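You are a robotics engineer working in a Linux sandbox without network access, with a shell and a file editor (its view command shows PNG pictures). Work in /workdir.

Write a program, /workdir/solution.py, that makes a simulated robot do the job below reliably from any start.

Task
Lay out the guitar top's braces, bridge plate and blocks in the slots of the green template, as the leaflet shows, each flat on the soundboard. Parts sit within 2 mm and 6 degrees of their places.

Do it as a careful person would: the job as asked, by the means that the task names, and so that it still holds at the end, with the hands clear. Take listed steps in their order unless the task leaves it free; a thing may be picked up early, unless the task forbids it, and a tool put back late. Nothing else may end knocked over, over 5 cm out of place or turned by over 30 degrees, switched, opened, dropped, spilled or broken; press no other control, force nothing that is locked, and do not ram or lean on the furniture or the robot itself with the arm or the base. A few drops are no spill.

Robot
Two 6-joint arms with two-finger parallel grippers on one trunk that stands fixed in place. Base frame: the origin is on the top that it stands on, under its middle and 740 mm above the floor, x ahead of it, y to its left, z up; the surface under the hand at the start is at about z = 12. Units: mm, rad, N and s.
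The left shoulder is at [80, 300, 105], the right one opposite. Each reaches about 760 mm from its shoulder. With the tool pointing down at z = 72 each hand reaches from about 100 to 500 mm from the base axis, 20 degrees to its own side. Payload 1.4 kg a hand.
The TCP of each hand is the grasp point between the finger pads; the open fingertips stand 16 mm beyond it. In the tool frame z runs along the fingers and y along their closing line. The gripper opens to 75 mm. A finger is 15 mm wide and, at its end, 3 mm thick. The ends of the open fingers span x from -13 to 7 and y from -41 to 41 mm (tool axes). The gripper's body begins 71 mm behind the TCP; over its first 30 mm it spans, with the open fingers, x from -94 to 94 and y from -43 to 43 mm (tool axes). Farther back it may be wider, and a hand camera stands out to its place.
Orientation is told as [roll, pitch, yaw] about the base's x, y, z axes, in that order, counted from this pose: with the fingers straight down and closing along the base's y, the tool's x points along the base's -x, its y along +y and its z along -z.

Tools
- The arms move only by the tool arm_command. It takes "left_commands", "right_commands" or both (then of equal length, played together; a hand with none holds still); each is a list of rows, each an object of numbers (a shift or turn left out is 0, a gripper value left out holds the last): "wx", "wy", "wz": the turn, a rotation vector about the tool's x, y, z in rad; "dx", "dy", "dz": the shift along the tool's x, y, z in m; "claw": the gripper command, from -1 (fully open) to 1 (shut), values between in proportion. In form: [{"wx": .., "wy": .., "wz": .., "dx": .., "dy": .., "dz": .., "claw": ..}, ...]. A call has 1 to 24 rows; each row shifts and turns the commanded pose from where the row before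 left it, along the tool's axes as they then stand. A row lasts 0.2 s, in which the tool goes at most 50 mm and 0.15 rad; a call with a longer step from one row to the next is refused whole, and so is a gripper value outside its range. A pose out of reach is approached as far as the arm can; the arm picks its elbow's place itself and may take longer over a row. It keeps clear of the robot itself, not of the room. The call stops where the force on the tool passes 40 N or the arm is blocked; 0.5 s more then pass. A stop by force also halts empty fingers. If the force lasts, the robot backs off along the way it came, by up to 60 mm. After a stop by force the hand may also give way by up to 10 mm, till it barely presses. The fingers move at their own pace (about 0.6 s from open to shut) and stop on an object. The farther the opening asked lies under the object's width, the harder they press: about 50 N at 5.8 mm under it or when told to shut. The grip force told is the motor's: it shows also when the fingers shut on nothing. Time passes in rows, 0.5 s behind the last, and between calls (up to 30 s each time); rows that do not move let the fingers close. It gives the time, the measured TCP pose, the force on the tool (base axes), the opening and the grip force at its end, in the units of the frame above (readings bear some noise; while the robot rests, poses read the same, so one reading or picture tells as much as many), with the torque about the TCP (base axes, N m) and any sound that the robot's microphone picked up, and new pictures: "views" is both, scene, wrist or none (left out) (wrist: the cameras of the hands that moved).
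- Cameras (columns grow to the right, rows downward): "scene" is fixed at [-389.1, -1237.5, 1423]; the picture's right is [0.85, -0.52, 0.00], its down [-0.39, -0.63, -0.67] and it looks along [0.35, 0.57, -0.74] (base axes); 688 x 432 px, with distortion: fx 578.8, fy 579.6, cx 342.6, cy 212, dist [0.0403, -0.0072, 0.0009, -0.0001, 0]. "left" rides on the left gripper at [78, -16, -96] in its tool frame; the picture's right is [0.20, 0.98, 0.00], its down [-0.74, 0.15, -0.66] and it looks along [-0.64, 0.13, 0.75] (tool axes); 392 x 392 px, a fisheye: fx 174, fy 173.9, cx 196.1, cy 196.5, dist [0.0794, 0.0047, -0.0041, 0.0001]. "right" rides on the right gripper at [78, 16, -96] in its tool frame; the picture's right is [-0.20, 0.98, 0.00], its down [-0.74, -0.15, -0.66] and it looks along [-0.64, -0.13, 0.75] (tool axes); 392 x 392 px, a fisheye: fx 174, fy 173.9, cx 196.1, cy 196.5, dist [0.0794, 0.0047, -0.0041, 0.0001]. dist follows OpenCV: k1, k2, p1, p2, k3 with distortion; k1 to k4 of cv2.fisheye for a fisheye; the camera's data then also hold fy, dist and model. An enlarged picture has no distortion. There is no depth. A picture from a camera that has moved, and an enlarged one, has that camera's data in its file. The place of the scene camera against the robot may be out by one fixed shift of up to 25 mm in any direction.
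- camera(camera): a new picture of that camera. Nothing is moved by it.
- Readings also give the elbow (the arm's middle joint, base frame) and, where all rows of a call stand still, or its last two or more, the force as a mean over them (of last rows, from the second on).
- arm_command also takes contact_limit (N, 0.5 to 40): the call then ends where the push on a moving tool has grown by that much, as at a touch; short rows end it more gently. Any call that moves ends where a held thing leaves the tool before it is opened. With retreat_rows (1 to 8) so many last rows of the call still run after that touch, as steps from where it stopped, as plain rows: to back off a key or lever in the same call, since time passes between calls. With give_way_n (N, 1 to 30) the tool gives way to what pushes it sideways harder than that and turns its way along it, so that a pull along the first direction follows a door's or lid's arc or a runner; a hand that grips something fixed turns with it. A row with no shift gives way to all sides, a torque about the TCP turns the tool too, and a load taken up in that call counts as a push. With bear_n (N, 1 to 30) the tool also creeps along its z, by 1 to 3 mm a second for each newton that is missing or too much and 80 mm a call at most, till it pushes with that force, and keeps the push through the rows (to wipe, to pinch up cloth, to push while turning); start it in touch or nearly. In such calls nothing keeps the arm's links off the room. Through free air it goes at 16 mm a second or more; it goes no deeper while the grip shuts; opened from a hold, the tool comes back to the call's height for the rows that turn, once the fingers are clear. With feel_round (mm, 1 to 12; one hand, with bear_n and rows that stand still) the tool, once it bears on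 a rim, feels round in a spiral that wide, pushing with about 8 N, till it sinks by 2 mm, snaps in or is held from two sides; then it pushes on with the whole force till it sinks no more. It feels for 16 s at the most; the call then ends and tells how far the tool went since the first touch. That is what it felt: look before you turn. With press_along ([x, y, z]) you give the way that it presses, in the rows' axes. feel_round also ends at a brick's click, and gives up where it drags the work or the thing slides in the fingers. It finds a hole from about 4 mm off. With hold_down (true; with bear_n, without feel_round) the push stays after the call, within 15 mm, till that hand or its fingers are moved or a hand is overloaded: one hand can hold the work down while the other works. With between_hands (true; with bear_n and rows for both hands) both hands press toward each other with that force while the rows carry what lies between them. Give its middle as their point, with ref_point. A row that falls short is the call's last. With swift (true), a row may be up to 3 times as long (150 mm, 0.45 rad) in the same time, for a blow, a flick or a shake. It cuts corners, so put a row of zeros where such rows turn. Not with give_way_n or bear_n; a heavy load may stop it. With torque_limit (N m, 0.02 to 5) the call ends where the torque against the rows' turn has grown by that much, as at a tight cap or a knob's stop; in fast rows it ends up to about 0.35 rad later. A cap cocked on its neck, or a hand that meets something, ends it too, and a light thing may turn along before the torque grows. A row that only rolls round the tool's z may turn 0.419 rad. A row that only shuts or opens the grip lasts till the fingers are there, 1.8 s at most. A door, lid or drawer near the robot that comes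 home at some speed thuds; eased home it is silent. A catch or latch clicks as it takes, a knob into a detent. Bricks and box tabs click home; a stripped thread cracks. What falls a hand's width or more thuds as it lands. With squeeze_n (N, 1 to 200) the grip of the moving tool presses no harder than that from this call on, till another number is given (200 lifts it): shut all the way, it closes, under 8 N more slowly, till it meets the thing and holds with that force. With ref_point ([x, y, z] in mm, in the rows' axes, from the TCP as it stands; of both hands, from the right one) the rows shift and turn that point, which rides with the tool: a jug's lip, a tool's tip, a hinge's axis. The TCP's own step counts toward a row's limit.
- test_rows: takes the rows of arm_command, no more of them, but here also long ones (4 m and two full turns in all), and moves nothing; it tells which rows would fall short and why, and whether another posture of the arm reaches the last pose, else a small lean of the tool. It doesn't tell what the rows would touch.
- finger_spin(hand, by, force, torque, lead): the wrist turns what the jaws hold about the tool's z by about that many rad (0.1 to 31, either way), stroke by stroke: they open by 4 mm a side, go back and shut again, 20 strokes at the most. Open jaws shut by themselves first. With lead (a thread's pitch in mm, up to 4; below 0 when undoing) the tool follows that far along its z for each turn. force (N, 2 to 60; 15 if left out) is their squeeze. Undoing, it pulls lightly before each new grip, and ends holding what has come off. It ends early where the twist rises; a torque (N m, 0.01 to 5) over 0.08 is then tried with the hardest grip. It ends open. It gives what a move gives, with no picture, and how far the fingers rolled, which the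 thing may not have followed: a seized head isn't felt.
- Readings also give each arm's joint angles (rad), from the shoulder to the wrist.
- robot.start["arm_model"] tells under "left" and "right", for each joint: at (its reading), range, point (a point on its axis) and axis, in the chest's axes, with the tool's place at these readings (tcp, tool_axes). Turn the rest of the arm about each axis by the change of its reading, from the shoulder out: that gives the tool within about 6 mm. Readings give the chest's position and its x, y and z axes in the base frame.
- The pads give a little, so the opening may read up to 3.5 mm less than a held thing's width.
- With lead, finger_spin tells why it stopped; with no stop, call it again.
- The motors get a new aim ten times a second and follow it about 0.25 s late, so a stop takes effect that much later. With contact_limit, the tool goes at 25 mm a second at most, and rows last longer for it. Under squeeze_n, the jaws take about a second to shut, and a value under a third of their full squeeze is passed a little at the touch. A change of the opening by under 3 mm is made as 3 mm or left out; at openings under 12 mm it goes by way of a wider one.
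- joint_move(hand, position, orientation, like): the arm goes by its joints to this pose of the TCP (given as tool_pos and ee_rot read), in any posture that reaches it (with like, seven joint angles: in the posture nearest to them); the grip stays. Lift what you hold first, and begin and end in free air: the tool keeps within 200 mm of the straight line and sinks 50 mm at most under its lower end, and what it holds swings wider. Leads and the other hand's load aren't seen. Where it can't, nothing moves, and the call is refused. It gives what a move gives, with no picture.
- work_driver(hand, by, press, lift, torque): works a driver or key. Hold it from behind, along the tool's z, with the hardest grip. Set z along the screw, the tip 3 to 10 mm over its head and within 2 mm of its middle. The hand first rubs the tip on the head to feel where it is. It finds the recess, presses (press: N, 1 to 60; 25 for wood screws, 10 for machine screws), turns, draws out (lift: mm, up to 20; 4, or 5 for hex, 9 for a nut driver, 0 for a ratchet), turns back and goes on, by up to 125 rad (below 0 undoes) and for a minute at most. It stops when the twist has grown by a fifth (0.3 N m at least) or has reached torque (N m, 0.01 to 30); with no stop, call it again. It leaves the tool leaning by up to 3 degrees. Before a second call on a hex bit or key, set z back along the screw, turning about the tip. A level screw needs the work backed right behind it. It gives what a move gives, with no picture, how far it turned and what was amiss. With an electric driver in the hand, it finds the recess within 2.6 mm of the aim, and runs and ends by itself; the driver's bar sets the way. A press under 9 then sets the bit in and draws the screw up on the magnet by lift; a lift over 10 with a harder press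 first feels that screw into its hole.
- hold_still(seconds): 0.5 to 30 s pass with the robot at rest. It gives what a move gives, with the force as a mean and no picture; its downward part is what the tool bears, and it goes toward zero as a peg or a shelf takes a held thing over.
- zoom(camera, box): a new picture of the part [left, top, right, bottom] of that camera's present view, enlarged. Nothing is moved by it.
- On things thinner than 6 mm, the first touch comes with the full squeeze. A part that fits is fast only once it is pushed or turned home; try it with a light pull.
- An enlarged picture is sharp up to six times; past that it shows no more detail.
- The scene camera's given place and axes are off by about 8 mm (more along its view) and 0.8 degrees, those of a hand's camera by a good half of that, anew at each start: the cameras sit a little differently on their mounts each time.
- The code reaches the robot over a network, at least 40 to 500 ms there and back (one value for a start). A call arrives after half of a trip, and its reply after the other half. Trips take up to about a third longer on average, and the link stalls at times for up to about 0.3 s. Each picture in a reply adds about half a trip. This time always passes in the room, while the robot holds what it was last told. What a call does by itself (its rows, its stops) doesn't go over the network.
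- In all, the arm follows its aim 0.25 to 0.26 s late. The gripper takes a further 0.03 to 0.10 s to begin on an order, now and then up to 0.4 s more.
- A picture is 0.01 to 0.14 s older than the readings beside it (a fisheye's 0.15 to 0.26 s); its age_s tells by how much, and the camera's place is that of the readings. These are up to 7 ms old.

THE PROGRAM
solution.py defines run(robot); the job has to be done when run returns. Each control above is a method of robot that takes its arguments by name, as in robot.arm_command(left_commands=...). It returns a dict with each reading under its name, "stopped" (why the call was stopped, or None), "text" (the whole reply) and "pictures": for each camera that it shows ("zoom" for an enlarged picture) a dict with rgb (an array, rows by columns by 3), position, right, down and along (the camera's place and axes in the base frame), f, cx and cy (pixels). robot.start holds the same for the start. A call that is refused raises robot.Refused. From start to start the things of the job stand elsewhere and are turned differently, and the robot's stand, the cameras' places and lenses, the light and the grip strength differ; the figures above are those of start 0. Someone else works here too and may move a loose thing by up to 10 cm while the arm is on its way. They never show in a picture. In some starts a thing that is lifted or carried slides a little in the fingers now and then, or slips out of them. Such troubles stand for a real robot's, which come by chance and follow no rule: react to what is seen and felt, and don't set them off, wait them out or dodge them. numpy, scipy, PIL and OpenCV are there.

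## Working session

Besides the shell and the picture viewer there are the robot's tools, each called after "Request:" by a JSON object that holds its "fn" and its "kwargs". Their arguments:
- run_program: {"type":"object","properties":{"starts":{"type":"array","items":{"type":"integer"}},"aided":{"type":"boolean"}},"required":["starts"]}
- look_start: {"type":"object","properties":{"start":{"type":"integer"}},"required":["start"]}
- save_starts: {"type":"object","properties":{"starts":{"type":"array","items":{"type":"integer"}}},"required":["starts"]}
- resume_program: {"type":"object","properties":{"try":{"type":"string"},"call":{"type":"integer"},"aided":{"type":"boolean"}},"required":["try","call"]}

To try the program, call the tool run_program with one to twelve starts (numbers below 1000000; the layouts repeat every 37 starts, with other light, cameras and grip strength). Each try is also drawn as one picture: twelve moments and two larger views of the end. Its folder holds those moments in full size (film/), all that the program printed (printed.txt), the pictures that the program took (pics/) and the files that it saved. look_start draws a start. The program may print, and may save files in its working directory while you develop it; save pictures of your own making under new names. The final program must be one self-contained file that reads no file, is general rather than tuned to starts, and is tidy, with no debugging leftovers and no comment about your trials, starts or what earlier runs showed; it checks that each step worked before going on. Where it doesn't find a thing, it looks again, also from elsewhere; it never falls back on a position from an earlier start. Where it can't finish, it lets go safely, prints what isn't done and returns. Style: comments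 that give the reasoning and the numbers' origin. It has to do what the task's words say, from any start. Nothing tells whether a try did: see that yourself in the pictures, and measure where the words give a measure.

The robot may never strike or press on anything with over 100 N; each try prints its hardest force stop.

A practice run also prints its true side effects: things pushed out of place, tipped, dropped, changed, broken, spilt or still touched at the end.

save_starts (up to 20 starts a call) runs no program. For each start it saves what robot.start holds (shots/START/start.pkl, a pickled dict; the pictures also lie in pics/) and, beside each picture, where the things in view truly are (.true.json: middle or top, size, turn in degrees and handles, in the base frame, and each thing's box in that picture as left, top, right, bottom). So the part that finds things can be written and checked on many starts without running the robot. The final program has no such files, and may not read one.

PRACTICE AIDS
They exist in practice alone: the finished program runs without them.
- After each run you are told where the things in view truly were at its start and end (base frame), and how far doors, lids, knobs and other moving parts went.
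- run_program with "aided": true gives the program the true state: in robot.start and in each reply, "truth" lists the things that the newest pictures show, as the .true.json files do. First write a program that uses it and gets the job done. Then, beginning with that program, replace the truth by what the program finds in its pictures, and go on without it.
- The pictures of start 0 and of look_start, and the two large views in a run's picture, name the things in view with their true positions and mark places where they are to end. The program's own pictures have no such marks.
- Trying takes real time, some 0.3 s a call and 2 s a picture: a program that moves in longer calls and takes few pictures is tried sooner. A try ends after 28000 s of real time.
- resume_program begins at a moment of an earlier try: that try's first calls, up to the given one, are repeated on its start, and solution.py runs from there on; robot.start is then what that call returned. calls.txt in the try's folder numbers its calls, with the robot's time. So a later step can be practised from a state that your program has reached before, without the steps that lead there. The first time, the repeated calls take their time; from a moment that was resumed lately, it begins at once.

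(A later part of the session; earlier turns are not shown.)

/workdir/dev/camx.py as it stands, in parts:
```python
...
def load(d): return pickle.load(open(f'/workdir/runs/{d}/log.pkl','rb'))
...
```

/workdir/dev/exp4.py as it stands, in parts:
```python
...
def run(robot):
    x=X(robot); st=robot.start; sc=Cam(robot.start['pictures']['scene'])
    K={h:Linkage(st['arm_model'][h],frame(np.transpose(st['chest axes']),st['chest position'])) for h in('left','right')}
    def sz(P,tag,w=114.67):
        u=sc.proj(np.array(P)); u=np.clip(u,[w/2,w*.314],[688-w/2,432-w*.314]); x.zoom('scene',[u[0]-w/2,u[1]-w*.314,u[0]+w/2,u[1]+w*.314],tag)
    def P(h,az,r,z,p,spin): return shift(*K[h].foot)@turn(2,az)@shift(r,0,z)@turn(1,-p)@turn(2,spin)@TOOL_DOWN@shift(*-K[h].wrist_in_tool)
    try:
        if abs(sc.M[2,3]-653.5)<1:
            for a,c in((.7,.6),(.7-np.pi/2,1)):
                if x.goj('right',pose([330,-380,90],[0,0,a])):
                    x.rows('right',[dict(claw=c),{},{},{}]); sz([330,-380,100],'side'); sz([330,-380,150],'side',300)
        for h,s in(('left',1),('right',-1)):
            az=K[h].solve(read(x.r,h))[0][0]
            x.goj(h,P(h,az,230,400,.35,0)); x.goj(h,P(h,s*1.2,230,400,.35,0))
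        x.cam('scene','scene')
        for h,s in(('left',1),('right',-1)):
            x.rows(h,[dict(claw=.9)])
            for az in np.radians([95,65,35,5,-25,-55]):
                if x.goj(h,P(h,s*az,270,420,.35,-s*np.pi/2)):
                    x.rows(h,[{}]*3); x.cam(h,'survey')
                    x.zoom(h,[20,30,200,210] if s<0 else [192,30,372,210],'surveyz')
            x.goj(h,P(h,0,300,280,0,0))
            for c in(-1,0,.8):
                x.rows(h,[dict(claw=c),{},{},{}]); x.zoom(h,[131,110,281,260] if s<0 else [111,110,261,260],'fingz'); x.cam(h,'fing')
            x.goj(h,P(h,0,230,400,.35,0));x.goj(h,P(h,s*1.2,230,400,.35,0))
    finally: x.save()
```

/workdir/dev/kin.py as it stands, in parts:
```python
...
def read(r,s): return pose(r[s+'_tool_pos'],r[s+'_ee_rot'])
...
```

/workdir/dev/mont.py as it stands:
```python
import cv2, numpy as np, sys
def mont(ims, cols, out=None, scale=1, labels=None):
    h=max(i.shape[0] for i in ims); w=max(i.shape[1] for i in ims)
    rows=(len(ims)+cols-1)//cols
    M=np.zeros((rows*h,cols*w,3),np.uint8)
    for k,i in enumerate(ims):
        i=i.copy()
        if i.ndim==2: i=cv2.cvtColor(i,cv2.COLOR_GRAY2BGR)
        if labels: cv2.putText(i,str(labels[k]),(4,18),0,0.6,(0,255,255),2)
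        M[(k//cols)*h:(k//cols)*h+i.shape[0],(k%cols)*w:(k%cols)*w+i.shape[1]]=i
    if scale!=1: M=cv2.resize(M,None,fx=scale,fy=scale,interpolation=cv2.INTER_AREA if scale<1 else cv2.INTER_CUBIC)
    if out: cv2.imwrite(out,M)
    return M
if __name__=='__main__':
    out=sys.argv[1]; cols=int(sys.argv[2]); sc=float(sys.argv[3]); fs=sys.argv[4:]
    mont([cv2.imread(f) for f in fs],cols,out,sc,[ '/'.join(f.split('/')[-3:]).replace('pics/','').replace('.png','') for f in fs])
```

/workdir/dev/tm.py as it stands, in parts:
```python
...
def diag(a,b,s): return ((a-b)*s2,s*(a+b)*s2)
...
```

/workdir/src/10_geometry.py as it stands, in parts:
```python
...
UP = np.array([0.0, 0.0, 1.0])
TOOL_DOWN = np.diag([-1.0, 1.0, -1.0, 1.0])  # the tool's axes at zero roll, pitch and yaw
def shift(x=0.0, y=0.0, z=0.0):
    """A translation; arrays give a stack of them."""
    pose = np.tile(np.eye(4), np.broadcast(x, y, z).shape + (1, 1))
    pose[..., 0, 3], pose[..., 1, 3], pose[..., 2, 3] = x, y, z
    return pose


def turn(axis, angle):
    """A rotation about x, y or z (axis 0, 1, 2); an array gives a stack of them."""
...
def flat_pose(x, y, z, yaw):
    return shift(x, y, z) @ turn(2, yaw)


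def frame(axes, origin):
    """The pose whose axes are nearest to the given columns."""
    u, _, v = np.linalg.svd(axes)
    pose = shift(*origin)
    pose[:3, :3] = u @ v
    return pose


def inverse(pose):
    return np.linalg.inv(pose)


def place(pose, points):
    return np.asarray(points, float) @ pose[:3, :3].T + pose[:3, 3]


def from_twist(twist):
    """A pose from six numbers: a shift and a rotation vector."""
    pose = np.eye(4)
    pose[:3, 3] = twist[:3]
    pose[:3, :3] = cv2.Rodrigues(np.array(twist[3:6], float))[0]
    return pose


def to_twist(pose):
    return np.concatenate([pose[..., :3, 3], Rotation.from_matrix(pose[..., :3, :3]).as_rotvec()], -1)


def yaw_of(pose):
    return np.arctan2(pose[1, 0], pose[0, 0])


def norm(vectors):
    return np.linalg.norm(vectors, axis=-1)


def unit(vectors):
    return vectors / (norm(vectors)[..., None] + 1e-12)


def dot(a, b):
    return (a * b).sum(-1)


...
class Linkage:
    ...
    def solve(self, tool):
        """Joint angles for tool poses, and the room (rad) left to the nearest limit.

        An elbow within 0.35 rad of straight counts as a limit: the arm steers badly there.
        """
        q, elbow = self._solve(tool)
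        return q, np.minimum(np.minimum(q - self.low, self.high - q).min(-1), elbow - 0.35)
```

View /workdir/view/a.png

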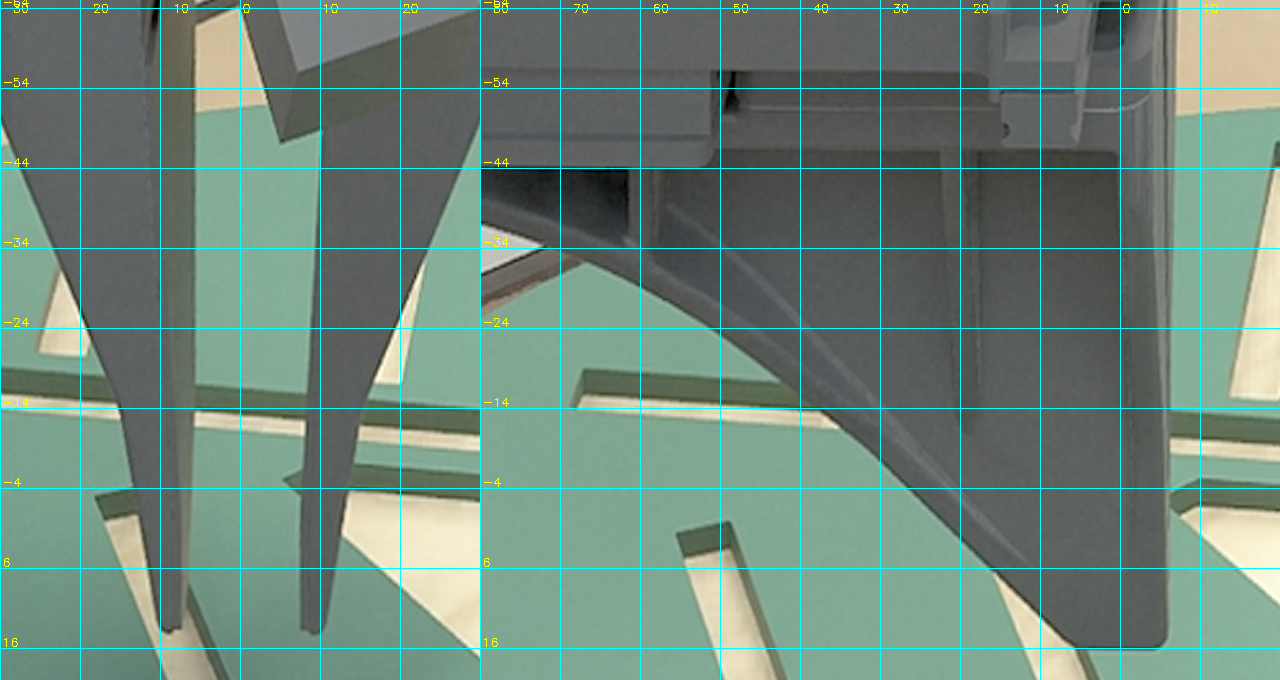

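```bash
cd /workdir; cat > src/30_vision.py <<'E'


# ----------------------------------------------------------------------------------------------
# Pictures, and fitting a model's edges to them
# ----------------------------------------------------------------------------------------------

FINGERTIP_Z = 16.0  # the fingertips' place along the tool's z
FINGERTIP_X = (-5.0, 7.0)  # the span of their flat end
# A finger's cross-sections, from pictures of it: tool z, tool x of its back edge, its thickness.
FINGER_SECTIONS = np.array([(FINGERTIP_Z, FINGERTIP_X[0], 3), (-14, -37, 8), (-40, -85, 20), (-56, -94, 26)])


def hull_planes(points):
    return np.unique(ConvexHull(points).equations.round(6), axis=0)


def moved_planes(planes, pose):
    return planes @ inverse(pose)


FINGER_PIECES = [hull_planes([(x, y, z) for z, back, thick in pair for x in (back, FINGERTIP_X[1]) for y in (0, thick)])
                 for pair in zip(FINGER_SECTIONS, FINGER_SECTIONS[1:])]
GRIPPER_BODY = hull_planes(list(itertools.product((-94, 7), (-50, 50), (-56, -260))))


def gripper_solids(tool, opening):
    """The gripper as convex pieces, each given by its planes in the base frame."""
    solids = [moved_planes(GRIPPER_BODY, tool)]
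    for side in (-1, 1):
        finger = tool @ np.diag([1, side, 1, 1]) @ shift(y=opening / 2)
        solids += [moved_planes(piece, finger) for piece in FINGER_PIECES]
    return solids


def hidden(eye, points, solids, margin):
    """Which points lie behind or in one of the convex solids, these being grown by the margin."""
    result = np.zeros(points.shape[:-1], bool)
    for planes in solids:
        at_eye = planes[:, :3] @ eye + planes[:, 3] - margin
        fall = at_eye - (points @ planes[:, :3].T + planes[:, 3] - margin)
        crossing = at_eye / np.where(fall == 0, 1e-9, fall)
        result |= np.where(fall >= 0, crossing, 0).max(-1) < np.minimum(np.where(fall < 0, crossing, 1).min(-1), 1)
    return result


def sample(image, pixels, outside=0.0):
    flat = np.ascontiguousarray(pixels.reshape(len(pixels), -1, 2), np.float32)
    values = cv2.remap(image, flat, None, cv2.INTER_LINEAR, borderValue=(outside,) * 4)
    return values.reshape(pixels.shape[:-1] + image.shape[2:])


def greenness(rgb):
    """About 0.2 on the template, 0 on grey and pale things, -0.1 on the bench."""
    return (rgb[..., 1] - rgb[..., 0]) / (rgb[..., 1] + rgb[..., 0] + 20)


class View:
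    """A picture with its lens, and with the state of the arm if a hand's camera took it."""

    def __init__(self, picture, arm=None):
        self.rgb = picture["rgb"].astype(np.float32)
        self.size = np.array(self.rgb.shape[1::-1])
        self.focal = np.array([picture["f"], picture.get("fy", picture["f"])])
        self.centre = np.array([picture["cx"], picture["cy"]])
        self.lens, self.dist = picture.get("model"), picture.get("dist")
        self.pose = frame(np.transpose([picture[axis] for axis in ("right", "down", "along")]), picture["position"])
        self.gripper = []
        if arm is not None:
            self.side, self.q, self.opening = arm.side, arm.q, arm.opening
            self.anchor(arm)

    def anchor(self, arm):
        """Set the camera's pose by the arm's present calibration."""
        self.tool = arm.tool_at(self.q)
        self.pose = self.tool @ arm.mount
        self.gripper = gripper_solids(self.tool, self.opening)

    @property
    def eye(self):
        return self.pose[:3, 3]

    def project(self, points):
        local = (points - self.eye) @ self.pose[:3, :3]
        if self.lens == "fisheye":
            radius = norm(local[..., :2]) + 1e-9
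            angle = np.arctan2(radius, local[..., 2])
            bent = angle * np.polyval([*self.dist[::-1], 1], np.minimum(angle ** 2, 2))
            plane = local[..., :2] * (bent / radius)[..., None]
        else:
            plane = local[..., :2] / np.maximum(local[..., 2:], 1e-3)
            if self.lens is not None:  # the tangential terms come to under half a pixel
                square = np.minimum(dot(plane, plane), 2)[..., None]
                plane = plane * (1 + square * (self.dist[0] + square * self.dist[1]))
        return plane * self.focal + self.centre

    def rays(self, pixels):
        plane = (pixels - self.centre) / self.focal
        radius = norm(plane)[..., None] + 1e-9
        angles = np.linspace(0, 1.35, 400)
        probes = place(self.pose, np.c_[np.sin(angles), 0 * angles, np.cos(angles)])
        angle = np.interp(radius, (self.project(probes)[:, 0] - self.centre[0]) / self.focal[0], angles)
        return np.concatenate([plane / radius * np.sin(angle), np.cos(angle)], -1) @ self.pose[:3, :3].T

    def on_level(self, pixels, z):
        """Where the pixels' rays meet a level plane."""
        rays = self.rays(pixels)
        return self.eye + rays * ((z - self.eye[2]) / np.minimum(rays[..., 2:], -0.02))

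    def framed(self, pixels, border=3):
        inside = ((pixels > border) & (pixels < self.size - 1 - border)).all(-1)
        if self.lens == "fisheye":  # its image circle is 1.2 focal lengths in radius
            inside &= norm(pixels - self.centre) < 1.2 * self.focal[0] - border
        return inside

    def shows(self, points, solids=(), margin=1.5):
        return self.framed(self.project(points)) & ~hidden(self.eye, points, [*self.gripper, *solids], margin)

    def clear_pixels(self, margin):
        """A mask of the pixels that show neither the gripper nor the rim of the lens."""
        coarse = np.stack(np.meshgrid(*(np.arange(1.5, n, 4) for n in self.size)), -1)
        clear = self.framed(coarse, 0) & ~hidden(self.eye, self.eye + 400 * self.rays(coarse), self.gripper, margin)
        return cv2.resize(clear.astype(np.float32), self.size) > 0.8


class Fit:
    """A fitted pose, the share of visible edge points that agree with it, and its information."""

    def __init__(self, pose, share=0.0, count=0, information=None, error=np.inf):
        self.pose, self.share, self.count, self.information, self.error = pose, share, count, information, error


def slope_of(profiles):
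    return gaussian_filter1d(profiles, 1.6, axis=1, order=1, mode="nearest")


def find_edges(target, view, pose, reach):
    """Search across each of the target's visible edge points, up to `reach` mm, for its edge.

    Gives the points, the edges' normals and places in the picture (nan if not found), and the
    pixels per mm.
    """
    points, ways, outward, kinds = target.edges(view, pose)
    there = place(pose, points)
    pixels = view.project(there)
    normals = unit((view.project(place(pose, points + 0.3 * ways)) - pixels)[:, ::-1] * [1, -1])
    normals *= np.sign(dot(view.project(place(pose, points + 0.3 * outward)) - pixels, normals))[:, None]
    scale = norm(edge_gradient(view, pose, points, normals))
    if len(points) == 0:
        return points, normals, pixels, scale
    limit = np.clip(reach * scale, 1.5, 40)[:, None]
    steps = np.arange(-np.ceil(limit.max()) - 3, np.ceil(limit.max()) + 3.1, 0.5)
    profiles = sample(view.rgb, pixels[:, None] + normals[:, None] * steps[:, None])
    smooth = gaussian_filter1d(profiles, 1.2, axis=1, mode="nearest")
    slope, plausible = target.judge(view, profiles, np.roll(smooth, 4, 1), np.roll(smooth, -4, 1), kinds)
    peaks = (slope >= np.roll(slope, 1, 1)) & (slope > np.roll(slope, -1, 1)) & plausible & (abs(steps) <= limit)
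    merit = peaks * np.sqrt(abs(slope)) / (1 + 2 * (steps / limit) ** 2)
    best, rows = np.clip(merit.argmax(1), 1, len(steps) - 2), np.arange(len(points))
    before, at, after = slope[rows, best - 1], slope[rows, best], slope[rows, best + 1]
    offset = steps[best] + 0.25 * (before - after) / np.minimum(before - 2 * at + after, -1e-6)
    offset[merit.max(1) == 0] = np.nan
    return points, normals, pixels + normals * offset[:, None], scale


def edge_gradient(view, pose, points, normals):
    """Pixels along the normals for each mm that the points move along their own frame's axes."""
    pixels = view.project(place(pose, points + 0.05 * np.vstack([np.zeros(3), np.eye(3)])[:, None]))
    return dot(pixels[1:] - pixels[0], normals).T / 0.05


FREE = (100, 100, 100, 1, 1, 1)


def fit_edges(target, views, pose, reaches, spread=FREE, expected=None):
    """Move a pose till the target's edges lie on those in the views.

    `reaches` are the search widths of the rounds; `spread` is how far (mm and rad, in its own
    axes) the pose may well lie from the expected one. Blur makes bright things look larger, so
    each view has a common offset of its edges as a further unknown.
    """
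    expected = pose if expected is None else expected
    stiffness = np.r_[1 / np.square(spread), np.full(len(views), 1 / 0.3 ** 2)]
    swell = np.zeros(len(views))
    for reach in reaches:
        found = [find_edges(target, view, pose, reach) for view in views]
        scale = np.concatenate([entry[3] for entry in found])
        if len(scale) < 8:
            return Fit(pose)
        # An edge is good to 0.15 px and 0.1 mm. Neighbouring points err alike, so ten count as one.
        noise = np.hypot(0.15, 0.1 * scale)
        tolerance = np.maximum(3 * noise, reach * scale / 3)
        for _ in range(3):
            rows, errors = [], []
            for k, (view, (points, normals, pixels, _)) in enumerate(zip(views, found)):
                gradient = edge_gradient(view, pose, points, normals)
                rows.append(np.c_[gradient, np.cross(points, gradient), np.eye(len(views))[[k] * len(points)]])
                errors.append(dot(view.project(place(pose, points)) - pixels, normals) + swell[k])
            rows, errors = np.vstack(rows), np.nan_to_num(np.concatenate(errors), nan=1e4)
            weights = 1 / (1 + (errors / tolerance) ** 2) ** 2 / (10 * noise ** 2)
            normal = rows.T @ (rows * weights[:, None]) + np.diag(stiffness)
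            strain = np.r_[to_twist(inverse(expected) @ pose), swell]
            step = -np.linalg.solve(normal, rows.T @ (weights * errors) + stiffness * strain)
            pose, swell = pose @ from_twist(step), swell + step[6:]
    agree = abs(errors) < 3.5 * noise
    information = inverse(inverse(normal)[:6, :6])
    return Fit(pose, agree.mean(), agree.sum(), information, np.minimum(abs(errors) / noise, 5).mean())


class Fingers:
    """The outline of both fingers as their own hand's camera sees it, in the tool's frame."""

    OUTER = [(7, 3.3, 13.5), (7, 8, -14), (7, 17, -36)]
    END = [(6.5, 0.3, 15.5), (6.5, 2.7, 15.5)]
    PAD_BEHIND = [(5, 0, 16), (-5, 0, 16), (-30, 0, -8)]  # the outline where the pad faces the camera
    PAD_FRONT = [(7, 0, 14), (7, 0.2, 0)]

    def edges(self, view, pose):
        eye = place(inverse(pose), view.eye)
        samples = []
        for side in (-1, 1):
            pad = self.PAD_BEHIND if side * eye[1] < view.opening / 2 else self.PAD_FRONT
            for line, outward in ((self.OUTER, (0, 1, 0)), (self.END, (0.7, 0, 0.7)), (pad, (0, -1, 0))):
                line = np.array(line, float) + [0, view.opening / 2, 0]
                for a, b in zip(line, line[1:]):
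                    for along in np.linspace(0.1, 0.9, 12):
                        samples.append(np.array([a + (b - a) * along, unit(b - a), outward]) * [1, side, 1])
        samples = np.array(samples)
        samples = samples[view.framed(view.project(place(pose, samples[:, 0])))]
        return samples[:, 0], samples[:, 1], samples[:, 2], None

    def judge(self, view, profiles, inner, outer, kinds):
        slope = norm(slope_of(profiles))
        grey = np.ptp(inner, axis=-1) < 0.25 * inner.max(-1) + 6
        return slope, grey & (inner.max(-1) < 130) & (outer.max(-1) > inner.max(-1) - 5) & (slope > 1.2)

    def fit(self, views):
        """The tool's pose in views taken from one place at different openings."""
        # The camera sits up to some 12 mm off its told place: try all shifts that show in a picture.
        tool = views[0].tool
        tip = np.array(self.END[0])
        sight = unit(tip - place(inverse(tool), views[0].eye))
        axes = np.array([sight, (0, 1, 0), unit(np.cross(sight, (0, 1, 0)))])
        span = np.arange(-13, 13.1, 0.65)
        shifts = np.array(list(itertools.product(span[::2], span, span))) @ axes
        merit = 0
        for view in views:
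            points, _, outward, _ = self.edges(view, tool)
            shade = np.log(cv2.GaussianBlur(view.rgb, (0, 0), 1.2) + 10)
            inner, outer = (sample(shade, view.project(place(tool, (points + sign * outward)[1::4, None] + shifts)), np.nan)
                            for sign in (-0.9, 0.9))
            brighter = outer.max(-1) > inner.max(-1)
            merit += np.nan_to_num(brighter * np.tanh(3 * norm(outer - inner)) * (np.ptp(inner, axis=-1) < 0.3)).sum(0)
        start = tool @ shift(*shifts[merit.argmax()])
        return fit_edges(self, views, start, (2, 1.5, 1, 0.7, 0.5), (8, 8, 8, 0.01, 0.01, 0.01), tool)


class Template:
    """The edges of the green template: its outline, the sound hole and the slots still empty."""

    def __init__(self):
        angles = np.radians(np.arange(0, 360, 15))
        hole = np.c_[SOUND_HOLE[0] + SOUND_HOLE[1] * np.cos(angles), SOUND_HOLE[1] * np.sin(angles)]
        self.rims = [slot.rim for slot in SLOTS] + [hole, OUTLINE]  # green lies to the right of each
        samples = []
        for number, rim in enumerate(self.rims):
            for a, b in zip(rim, np.roll(rim, -1, 0)):
                way, length = unit(b - a), norm(b - a)
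                for along in np.linspace(2.2, length - 2.2, max(2, int(length / 4))):
                    samples.append([*(a + way * along), 0, *way, 0, -way[1], way[0], 0, number])
        samples = np.array(samples)
        samples = samples[abs(samples[:, :2]).sum(1) > 9]  # there is no edge where the slots cross
        self.points, self.ways, self.outward = samples[:, :3], samples[:, 3:6], samples[:, 6:9]
        self.rim_numbers = samples[:, 9].astype(int)
        self.solids = []  # what lies or is held over it

    def edges(self, view, pose):
        sight = place(inverse(pose), view.eye) - self.points
        facing = dot(sight, self.outward)
        # Where the green wall of a cut shows, the green ends at that wall's foot.
        points = self.points - np.outer(facing > 0, SLOT_DEPTH * UP)
        # Leave out slots of which too narrow a strip of floor shows to find its two edges apart.
        floor = np.where(self.rim_numbers < len(SLOTS), 7.8, 20) - SLOT_DEPTH * abs(facing) / sight[:, 2]
        strip = norm(view.project(place(pose, points + self.outward)) - view.project(place(pose, points))) * floor
        use = np.flatnonzero(strip > 3)
        use = use[view.shows(place(pose, points[use]), self.solids, 2.0)]
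        return points[use], self.ways[use], self.outward[use], None

    def judge(self, view, profiles, inner, outer, kinds):
        slope = slope_of(profiles[..., 0])
        return slope, (greenness(inner) > 0.06) & (greenness(outer) < greenness(inner) - 0.05) & (slope > 1.5)

    def search(self, view, middle, span, yaws):
        """Slide the template over the view as seen from above; gives the best pose for each yaw, best first."""
        cell = 3.0
        steps = np.arange(-span - 300, span + 300.1, cell)
        ground = np.stack([*np.meshgrid(middle[0] + steps, middle[1] + steps), np.full((len(steps),) * 2, TEMPLATE_HEIGHT)], -1)
        blue = np.maximum(view.rgb[..., 2] - view.rgb[..., 1], 0) / (view.rgb[..., 1] + 10)
        green = np.clip(10 * (greenness(view.rgb) - blue / 2) - 0.3, -1, 1) * view.clear_pixels(10)
        plan = sample(green, view.project(ground))
        found = []
        for yaw in yaws:
            stamp = np.zeros((201, 201), np.float32)
            board = [(BOARD[i][0], BOARD[j][1]) for i, j in ((0, 0), (0, 1), (1, 1), (1, 0))]
            for rim, value in [(np.array(board) * 1.12, -1), (OUTLINE, 1)] + [(rim, -1) for rim in self.rims[:-1]]:
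                corners = rim @ turn(2, yaw)[:2, :2].T / cell + 100
                cv2.fillPoly(stamp, [corners.round().astype(np.int32)], value)
            _, merit, _, (column, row) = cv2.minMaxLoc(cv2.matchTemplate(plan, stamp, cv2.TM_CCORR))
            found.append((merit, flat_pose(*ground[row + 100, column + 100], yaw)))
        return [pose for _, pose in sorted(found, key=lambda entry: -entry[0])]

    def find(self, views, guess, span):
        """Fit the template to views from one place, when it may lie `span` mm off the guess."""
        fit = fit_edges(self, views, guess, (5, 3, 1.5, 1))
        if fit.share < 0.7:
            yaws = yaw_of(guess) + np.radians(np.arange(-8, 8.1, 2))
            for start in self.search(views[0], guess[:2, 3], span, yaws)[:3]:
                fit = max(fit, fit_edges(self, views, start, (12, 8, 5, 3, 1.5, 1)), key=lambda f: f.share)
        return fit
E
cat > dev/lib.py <<'E'
import glob,pickle,sys,json,time
sys.path.insert(0,'/workdir/dev')
for f in sorted(glob.glob('/workdir/src/*.py')):
    exec(compile(open(f).read(),f,'exec'))
from mont import mont
np.set_printoptions(suppress=True,linewidth=170,precision=2)
def start(s): return pickle.load(open(f'/workdir/shots/{s}/start.pkl','rb'))
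def bgr(v,z=1):
    im=np.clip(v.rgb[...,::-1],0,255).astype(np.uint8).copy()
    return im if z==1 else cv2.resize(im,None,fx=z,fy=z,interpolation=cv2.INTER_CUBIC)
def dots(im,px,col,z=1,r=0):
    for p in px:
        if np.isfinite(p).all() and abs(p).max()<1e4: cv2.circle(im,((p+.5)*z-.5).round().astype(int),r,col,-1)
def show_fit(target,v,pose,reach=1,z=2,im=None):
    im=bgr(v,z) if im is None else im
    P,n,px,sc=find_edges(target,v,pose,reach); u=v.project(place(pose,P)); ok=abs(dot(u-px,n))<3.5*np.hypot(.15,.1*sc)
    dots(im,u[ok],(255,0,0),z,1); dots(im,u[~ok],(0,0,255),z,1); dots(im,px[~ok],(0,255,255),z,0); return im
E
cat > dev/t1.py <<'E'
from lib import *
T=Template(); ims=[]
for s in range(40):
    v=View(start(s)['pictures']['scene']); t=time.time()
    P=T.search(v,(300,0),600,np.radians(np.arange(0,360,4)))
    print(s,P[0][:3,3],[round(np.degrees(yaw_of(p))) for p in P[:4]],round(time.time()-t,1),end=' | ' if s%2==0 else '\n')
class A: pass
for run in(19,32,4,7,36):
    L=pickle.load(open(f'../runs/008_start{run}/log.pkl','rb')); st=L[0][2]
    for h in('left','right'):
        tool=shift(*st[h+'_tool_pos'])@frame(Rotation.from_euler('xyz',st[h+'_ee_rot']).as_matrix(),(0,0,0))@TOOL_DOWN
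        vs=[]
        for a,b,r in L:
            if a=='fingz' and b[0]==h:
                arm=A(); arm.side=h; arm.q=None; arm.opening=b[1][h+'_width']; arm.tool_at=lambda q:np.eye(4); arm.mount=inverse(tool)@View(st['pictures'][h]).pose
                vs.append(View(r['pictures']['zoom'],arm))
        t=time.time(); F=Fingers(); f=F.fit(vs); print(run,h,round(f.share,2),round(f.error,2),to_twist(f.pose)*[1,1,1,57,57,57],round(time.time()-t,1))
        for v in(vs[0],vs[2]):
            P,n,px,sc=find_edges(F,v,f.pose,1.5); e=dot(px-v.project(place(f.pose,P)),n)/sc
            if len(e)%12==0: print('    ',np.nanmedian(e.reshape(-1,12),1))
        ims.append(show_fit(F,vs[len(ims)%2*2],f.pose,1,1))
mont(ims,5,'../view/a.png',.9)
E
cd dev; python3 t1.py 2>&1 | grep -v Warn
```

```text
0 [ 336. -219.   19.] [-88, -92, -84, -96] 0.4 | 1 [396. 165.  19.] [-136, -132, -140, -128] 0.4
2 [ 300. -378.   19.] [-88, -92, -84, -96] 0.4 | 3 [ 351. -228.   19.] [-92, -88, -96, -84] 0.4
4 [ 309. -162.   19.] [-88, -92, -84, -96] 0.4 | 5 [ 366. -387.   19.] [-88, -92, -84, -96] 0.4
6 [ 366. -213.   19.] [-92, -88, -96, -84] 0.4 | 7 [ 357. -297.   19.] [-92, -88, -96, -84] 0.4
8 [ 360. -234.   19.] [-92, -88, -96, -84] 0.4 | 9 [ 348. -123.   19.] [-88, -92, -84, -96] 0.4
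10 [ 369. -246.   19.] [-92, -88, -96, -84] 0.4 | 11 [ 396. -219.   19.] [-92, -88, -96, -84] 0.4
12 [ 327. -129.   19.] [-92, -88, -96, -84] 0.4 | 13 [ 393. -267.   19.] [-92, -88, -96, -84] 0.4
14 [ 366. -219.   19.] [-92, -88, -96, -84] 0.4 | 15 [ 351. -333.   19.] [-92, -88, -96, -84] 0.4
16 [ 387. -207.   19.] [-92, -88, -96, -84] 0.4 | 17 [ 363. -252.   19.] [-92, -88, -96, -84] 0.4
18 [ 360. -111.   19.] [-88, -92, -84, -96] 0.4 | 19 [ 363. -213.   19.] [-88, -92, -84, -96] 0.4
20 [ 321. -201.   19.] [-92, -88, -96, -84] 0.4 | 21 [ 360. -327.   19.] [-88, -92, -84, -96] 0.4
22 [ 384. -354.   19.] [-92, -88, -96, -84] 0.4 | 23 [ 342. -327.   19.] [-88, -92, -84, -96] 0.4
24 [ 375. -201.   19.] [-92, -88, -96, -84] 0.4 | 25 [ 351. -246.   19.] [-92, -88, -96, -84] 0.4
26 [ 366. -210.   19.] [-88, -92, -96, -84] 0.4 | 27 [ 351. -324.   19.] [-92, -88, -96, -84] 0.4
28 [ 378. -222.   19.] [-92, -88, -96, -84] 0.4 | 29 [ 378. -222.   19.] [-92, -88, -96, -84] 0.4
30 [ 351. -216.   19.] [-88, -92, -96, -84] 0.4 | 31 [336. -39.  19.] [-88, -92, -96, -84] 0.4
32 [360. 117.  19.] [-92, -88, -96, -84] 0.3 | 33 [ 303. -180.   19.] [-88, -92, -84, -96] 0.3
34 [ 357. -246.   19.] [-92, -88, -96, -84] 0.4 | 35 [315.  90.  19.] [-88, -92, -96, -84] 0.4
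36 [ 372. -402.   19.] [-88, -92, -84, -96] 0.4 | 37 [ 366. -234.   19.] [-92, -88, -96, -84] 0.4
38 [387. 150.  19.] [-136, -132, -140, -128] 0.4 | 39 [ 318. -393.   19.] [-92, -88, -96, -84] 0.4
Traceback (most recent call last):
  File "/workdir/dev/t1.py", line 17, in <module>
    t=time.time(); F=Fingers(); f=F.fit(vs); print(run,h,round(f.share,2),round(f.error,2),to_twist(f.pose)*[1,1,1,57,57,57],round(time.time()-t,1))
                                  ~~~~~^^^^
  File "/workdir/src/30_vision.py", line 248, in fit
    inner, outer = (sample(shade, view.project(place(tool, (points + sign * outward)[1::4, None] + shifts)), np.nan)
    ^^^^^^^^^^^^
  File "/workdir/src/30_vision.py", line 248, in <genexpr>
    inner, outer = (sample(shade, view.project(place(tool, (points + sign * outward)[1::4, None] + shifts)), np.nan)
                    ~~~~~~^^^^^^^^^^^^^^^^^^^^^^^^^^^^^^^^^^^^^^^^^^^^^^^^^^^^^^^^^^^^^^^^^^^^^^^^^^^^^^^^^^^^^^^^^^
  File "/workdir/src/30_vision.py", line 48, in sample
    values = cv2.remap(image, flat, None, cv2.INTER_LINEAR, borderValue=(outside,) * 4)
cv2.error: OpenCV(4.12.0) /io/opencv/modules/imgproc/src/imgwarp.cpp:1713: error: (-215:Assertion failed) dst.cols < SHRT_MAX && dst.rows < SHRT_MAX && src.cols < SHRT_MAX && src.rows < SHRT_MAX in function 'remap'
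```

View /workdir/view/a.png

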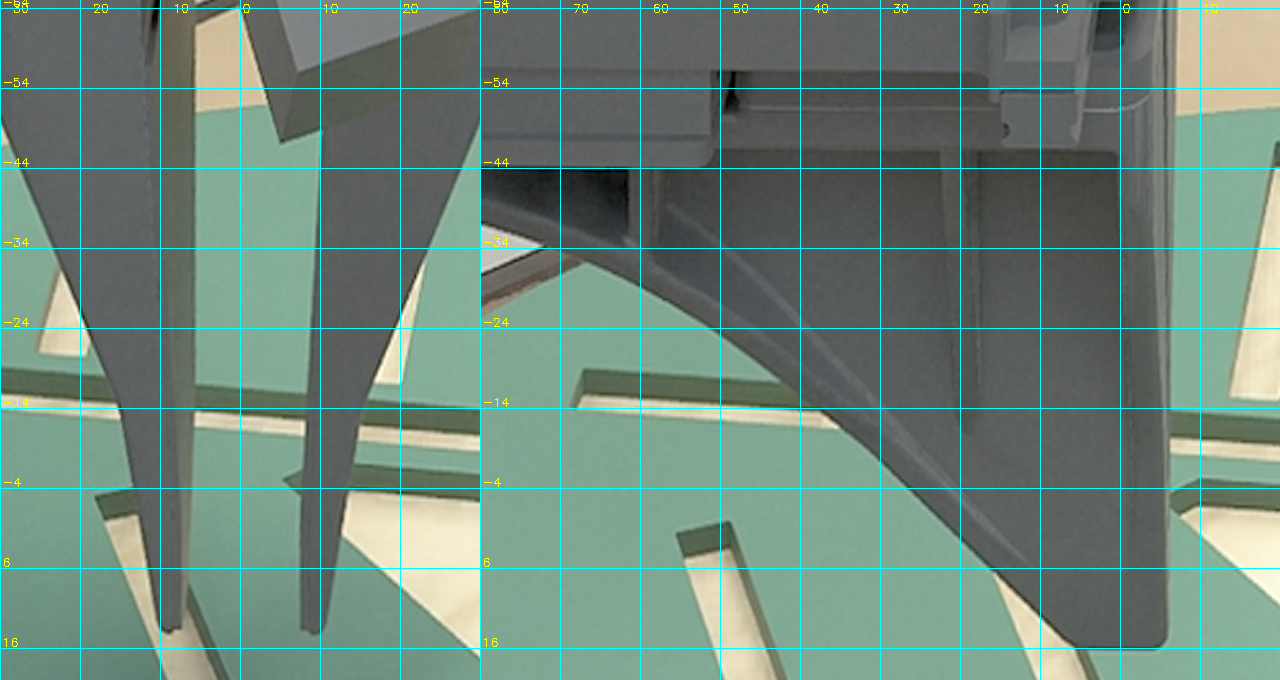

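```bash
cd /workdir; ls; ls src dev runs; cat src/10_geometry.py
```

```text
dev
pics
runs
shots
solution.py
src
start0
view
dev:
006_start25.pkl
006_start3.pkl
__pycache__
an2.py
an3.py
an4.py
cal25.pkl
camx.py
exp1.py
exp2.py
exp3.py
exp4.py
kin.py
layouts.py
lib.py
mont.py
plot.py
t1.py
tfit0.py
tm.py

runs:
002_start1
004_start5
005_start25
006_start25
006_start3
007_start19
008_start1
008_start19
008_start32
008_start36
008_start4
008_start7

src:
10_geometry.py
20_kit.py
30_vision.py
import itertools

import cv2
import numpy as np
from scipy.ndimage import gaussian_filter1d
from scipy.optimize import least_squares
from scipy.spatial import ConvexHull
from scipy.spatial.transform import Rotation

# ----------------------------------------------------------------------------------------------
# Geometry. Units are mm and rad; a pose is a 4 x 4 matrix.
# ----------------------------------------------------------------------------------------------

UP = np.array([0.0, 0.0, 1.0])
TOOL_DOWN = np.diag([-1.0, 1.0, -1.0, 1.0])  # the tool's axes at zero roll, pitch and yaw


def shift(x=0.0, y=0.0, z=0.0):
    """A translation; arrays give a stack of them."""
    pose = np.tile(np.eye(4), np.broadcast(x, y, z).shape + (1, 1))
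    pose[..., 0, 3], pose[..., 1, 3], pose[..., 2, 3] = x, y, z
    return pose


def turn(axis, angle):
    """A rotation about x, y or z (axis 0, 1, 2); an array gives a stack of them."""
    i, j = (axis + 1) % 3, (axis + 2) % 3
    pose = np.tile(np.eye(4), np.shape(angle) + (1, 1))
    pose[..., i, i] = pose[..., j, j] = np.cos(angle)
    pose[..., j, i] = np.sin(angle)
    pose[..., i, j] = -pose[..., j, i]
    return pose


def flat_pose(x, y, z, yaw):
    return shift(x, y, z) @ turn(2, yaw)


def frame(axes, origin):
    """The pose whose axes are nearest to the given columns."""
    u, _, v = np.linalg.svd(axes)
    pose = shift(*origin)
    pose[:3, :3] = u @ v
    return pose


def inverse(pose):
    return np.linalg.inv(pose)


def place(pose, points):
    return np.asarray(points, float) @ pose[:3, :3].T + pose[:3, 3]


def from_twist(twist):
    """A pose from six numbers: a shift and a rotation vector."""
    pose = np.eye(4)
    pose[:3, 3] = twist[:3]
    pose[:3, :3] = cv2.Rodrigues(np.array(twist[3:6], float))[0]
    return pose


def to_twist(pose):
    return np.concatenate([pose[..., :3, 3], Rotation.from_matrix(pose[..., :3, :3]).as_rotvec()], -1)


def yaw_of(pose):
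    return np.arctan2(pose[1, 0], pose[0, 0])


def norm(vectors):
    return np.linalg.norm(vectors, axis=-1)


def unit(vectors):
    return vectors / (norm(vectors)[..., None] + 1e-12)


def dot(a, b):
    return (a * b).sum(-1)


def wrap(angle):
    return (angle + np.pi) % (2 * np.pi) - np.pi


def segment_distance(points, a, b):
    along = np.clip(dot(points - a, b - a) / (dot(b - a, b - a) + 1e-9), 0, 1)
    return norm(points - a - along[..., None] * (b - a))


def box_distance(points, pose, low, high):
    """Distance from a box given in the axes of a pose; below zero inside it."""
    local = place(inverse(pose), points)
    beyond = np.maximum(low - local, local - high)
    return norm(np.maximum(beyond, 0)) + np.minimum(beyond.max(-1), 0)


class Linkage:
    """Closed-form kinematics of one arm, with its lengths and ranges from the robot's arm_model.

    The six angles are: azimuth, three bends in the arm's upright plane, the hand's sideways
    lean and its spin. The last two axes meet in one point, the wrist, which lies in that plane.
    """

    def __init__(self, model, chest):
        real = [i for i, (low, high) in enumerate(model["range"]) if high > low]
        points = place(chest, model["point"])[real]
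        axes = np.array(model["axis"])[real] @ chest[:3, :3].T
        tool = chest @ frame(np.transpose(model["tool_axes"]), model["tcp"])
        wrist = points[5] + axes[5] * dot(points[4] - points[5], axes[5])
        self.foot = np.array([*points[0, :2], 0.0])
        self.shoulder = shift(norm(points[1, :2] - points[0, :2]), 0, points[1, 2])
        self.lengths = norm(np.diff([*points[1:4], wrist], axis=0))
        self.wrist_in_tool = place(inverse(tool), wrist)
        angles = self._solve(tool)[0]
        sense = np.sign(dot(self.jacobian(angles)[3:].T, axes))
        spans = np.array(model["range"])[real] - np.array(model["at"])[real, None]
        self.low, self.high = np.sort(angles[:, None] + sense[:, None] * spans).T

    def frames(self, q):
        """The frames at the foot, shoulder, elbow, forearm's end, wrist and TCP."""
        q = np.asarray(q, float)
        foot = shift(*self.foot) @ turn(2, q[..., 0])
        shoulder = foot @ self.shoulder @ turn(1, q[..., 1])
        elbow = shoulder @ shift(z=self.lengths[0]) @ turn(1, q[..., 2])
        forearm = elbow @ shift(z=self.lengths[1]) @ turn(1, q[..., 3] - np.pi)
        wrist = forearm @ shift(z=-self.lengths[2]) @ turn(0, q[..., 4])
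        tool = wrist @ turn(2, q[..., 5]) @ TOOL_DOWN @ shift(*-self.wrist_in_tool)
        return foot, shoulder, elbow, forearm, wrist, tool

    def tool(self, q):
        return self.frames(q)[-1]

    def jacobian(self, q):
        """Shift of the TCP and turn of the tool (base axes) for each joint's turn."""
        frames = self.frames(q)
        columns = []
        for link, axis in ((0, 2), (1, 1), (2, 1), (3, 1), (4, 0), (4, 2)):
            direction = frames[link][:3, axis]
            columns.append([*np.cross(direction, frames[-1][:3, 3] - frames[link][:3, 3]), *direction])
        return np.transpose(columns)

    def _solve(self, tool):
        wrist = tool[..., :3, 3] + tool[..., :3, :3] @ self.wrist_in_tool - self.foot
        azimuth = np.arctan2(wrist[..., 1], wrist[..., 0])
        hand = turn(2, -azimuth) @ tool @ TOOL_DOWN
        pitch = np.arctan2(hand[..., 0, 2], hand[..., 2, 2])
        lean = -np.arcsin(np.clip(hand[..., 1, 2], -1, 1))
        spin = np.arctan2(hand[..., 1, 0], hand[..., 1, 1])
        upper, fore, last = self.lengths
        out = norm(wrist[..., :2]) + last * np.sin(pitch) - self.shoulder[0, 3]
        up = wrist[..., 2] + last * np.cos(pitch) - self.shoulder[2, 3]
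        cosine = (out ** 2 + up ** 2 - upper ** 2 - fore ** 2) / (2 * upper * fore)
        elbow = np.arccos(np.clip(cosine, -1, 1))
        shoulder = np.arctan2(out, up) - np.arctan2(fore * np.sin(elbow), upper + fore * np.cos(elbow))
        return np.stack([azimuth, shoulder, elbow, np.pi + pitch - shoulder - elbow, lean, spin], -1), elbow

    def solve(self, tool):
        """Joint angles for tool poses, and the room (rad) left to the nearest limit.

        An elbow within 0.35 rad of straight counts as a limit: the arm steers badly there.
        """
        q, elbow = self._solve(tool)
        return q, np.minimum(np.minimum(q - self.low, self.high - q).min(-1), elbow - 0.35)
```

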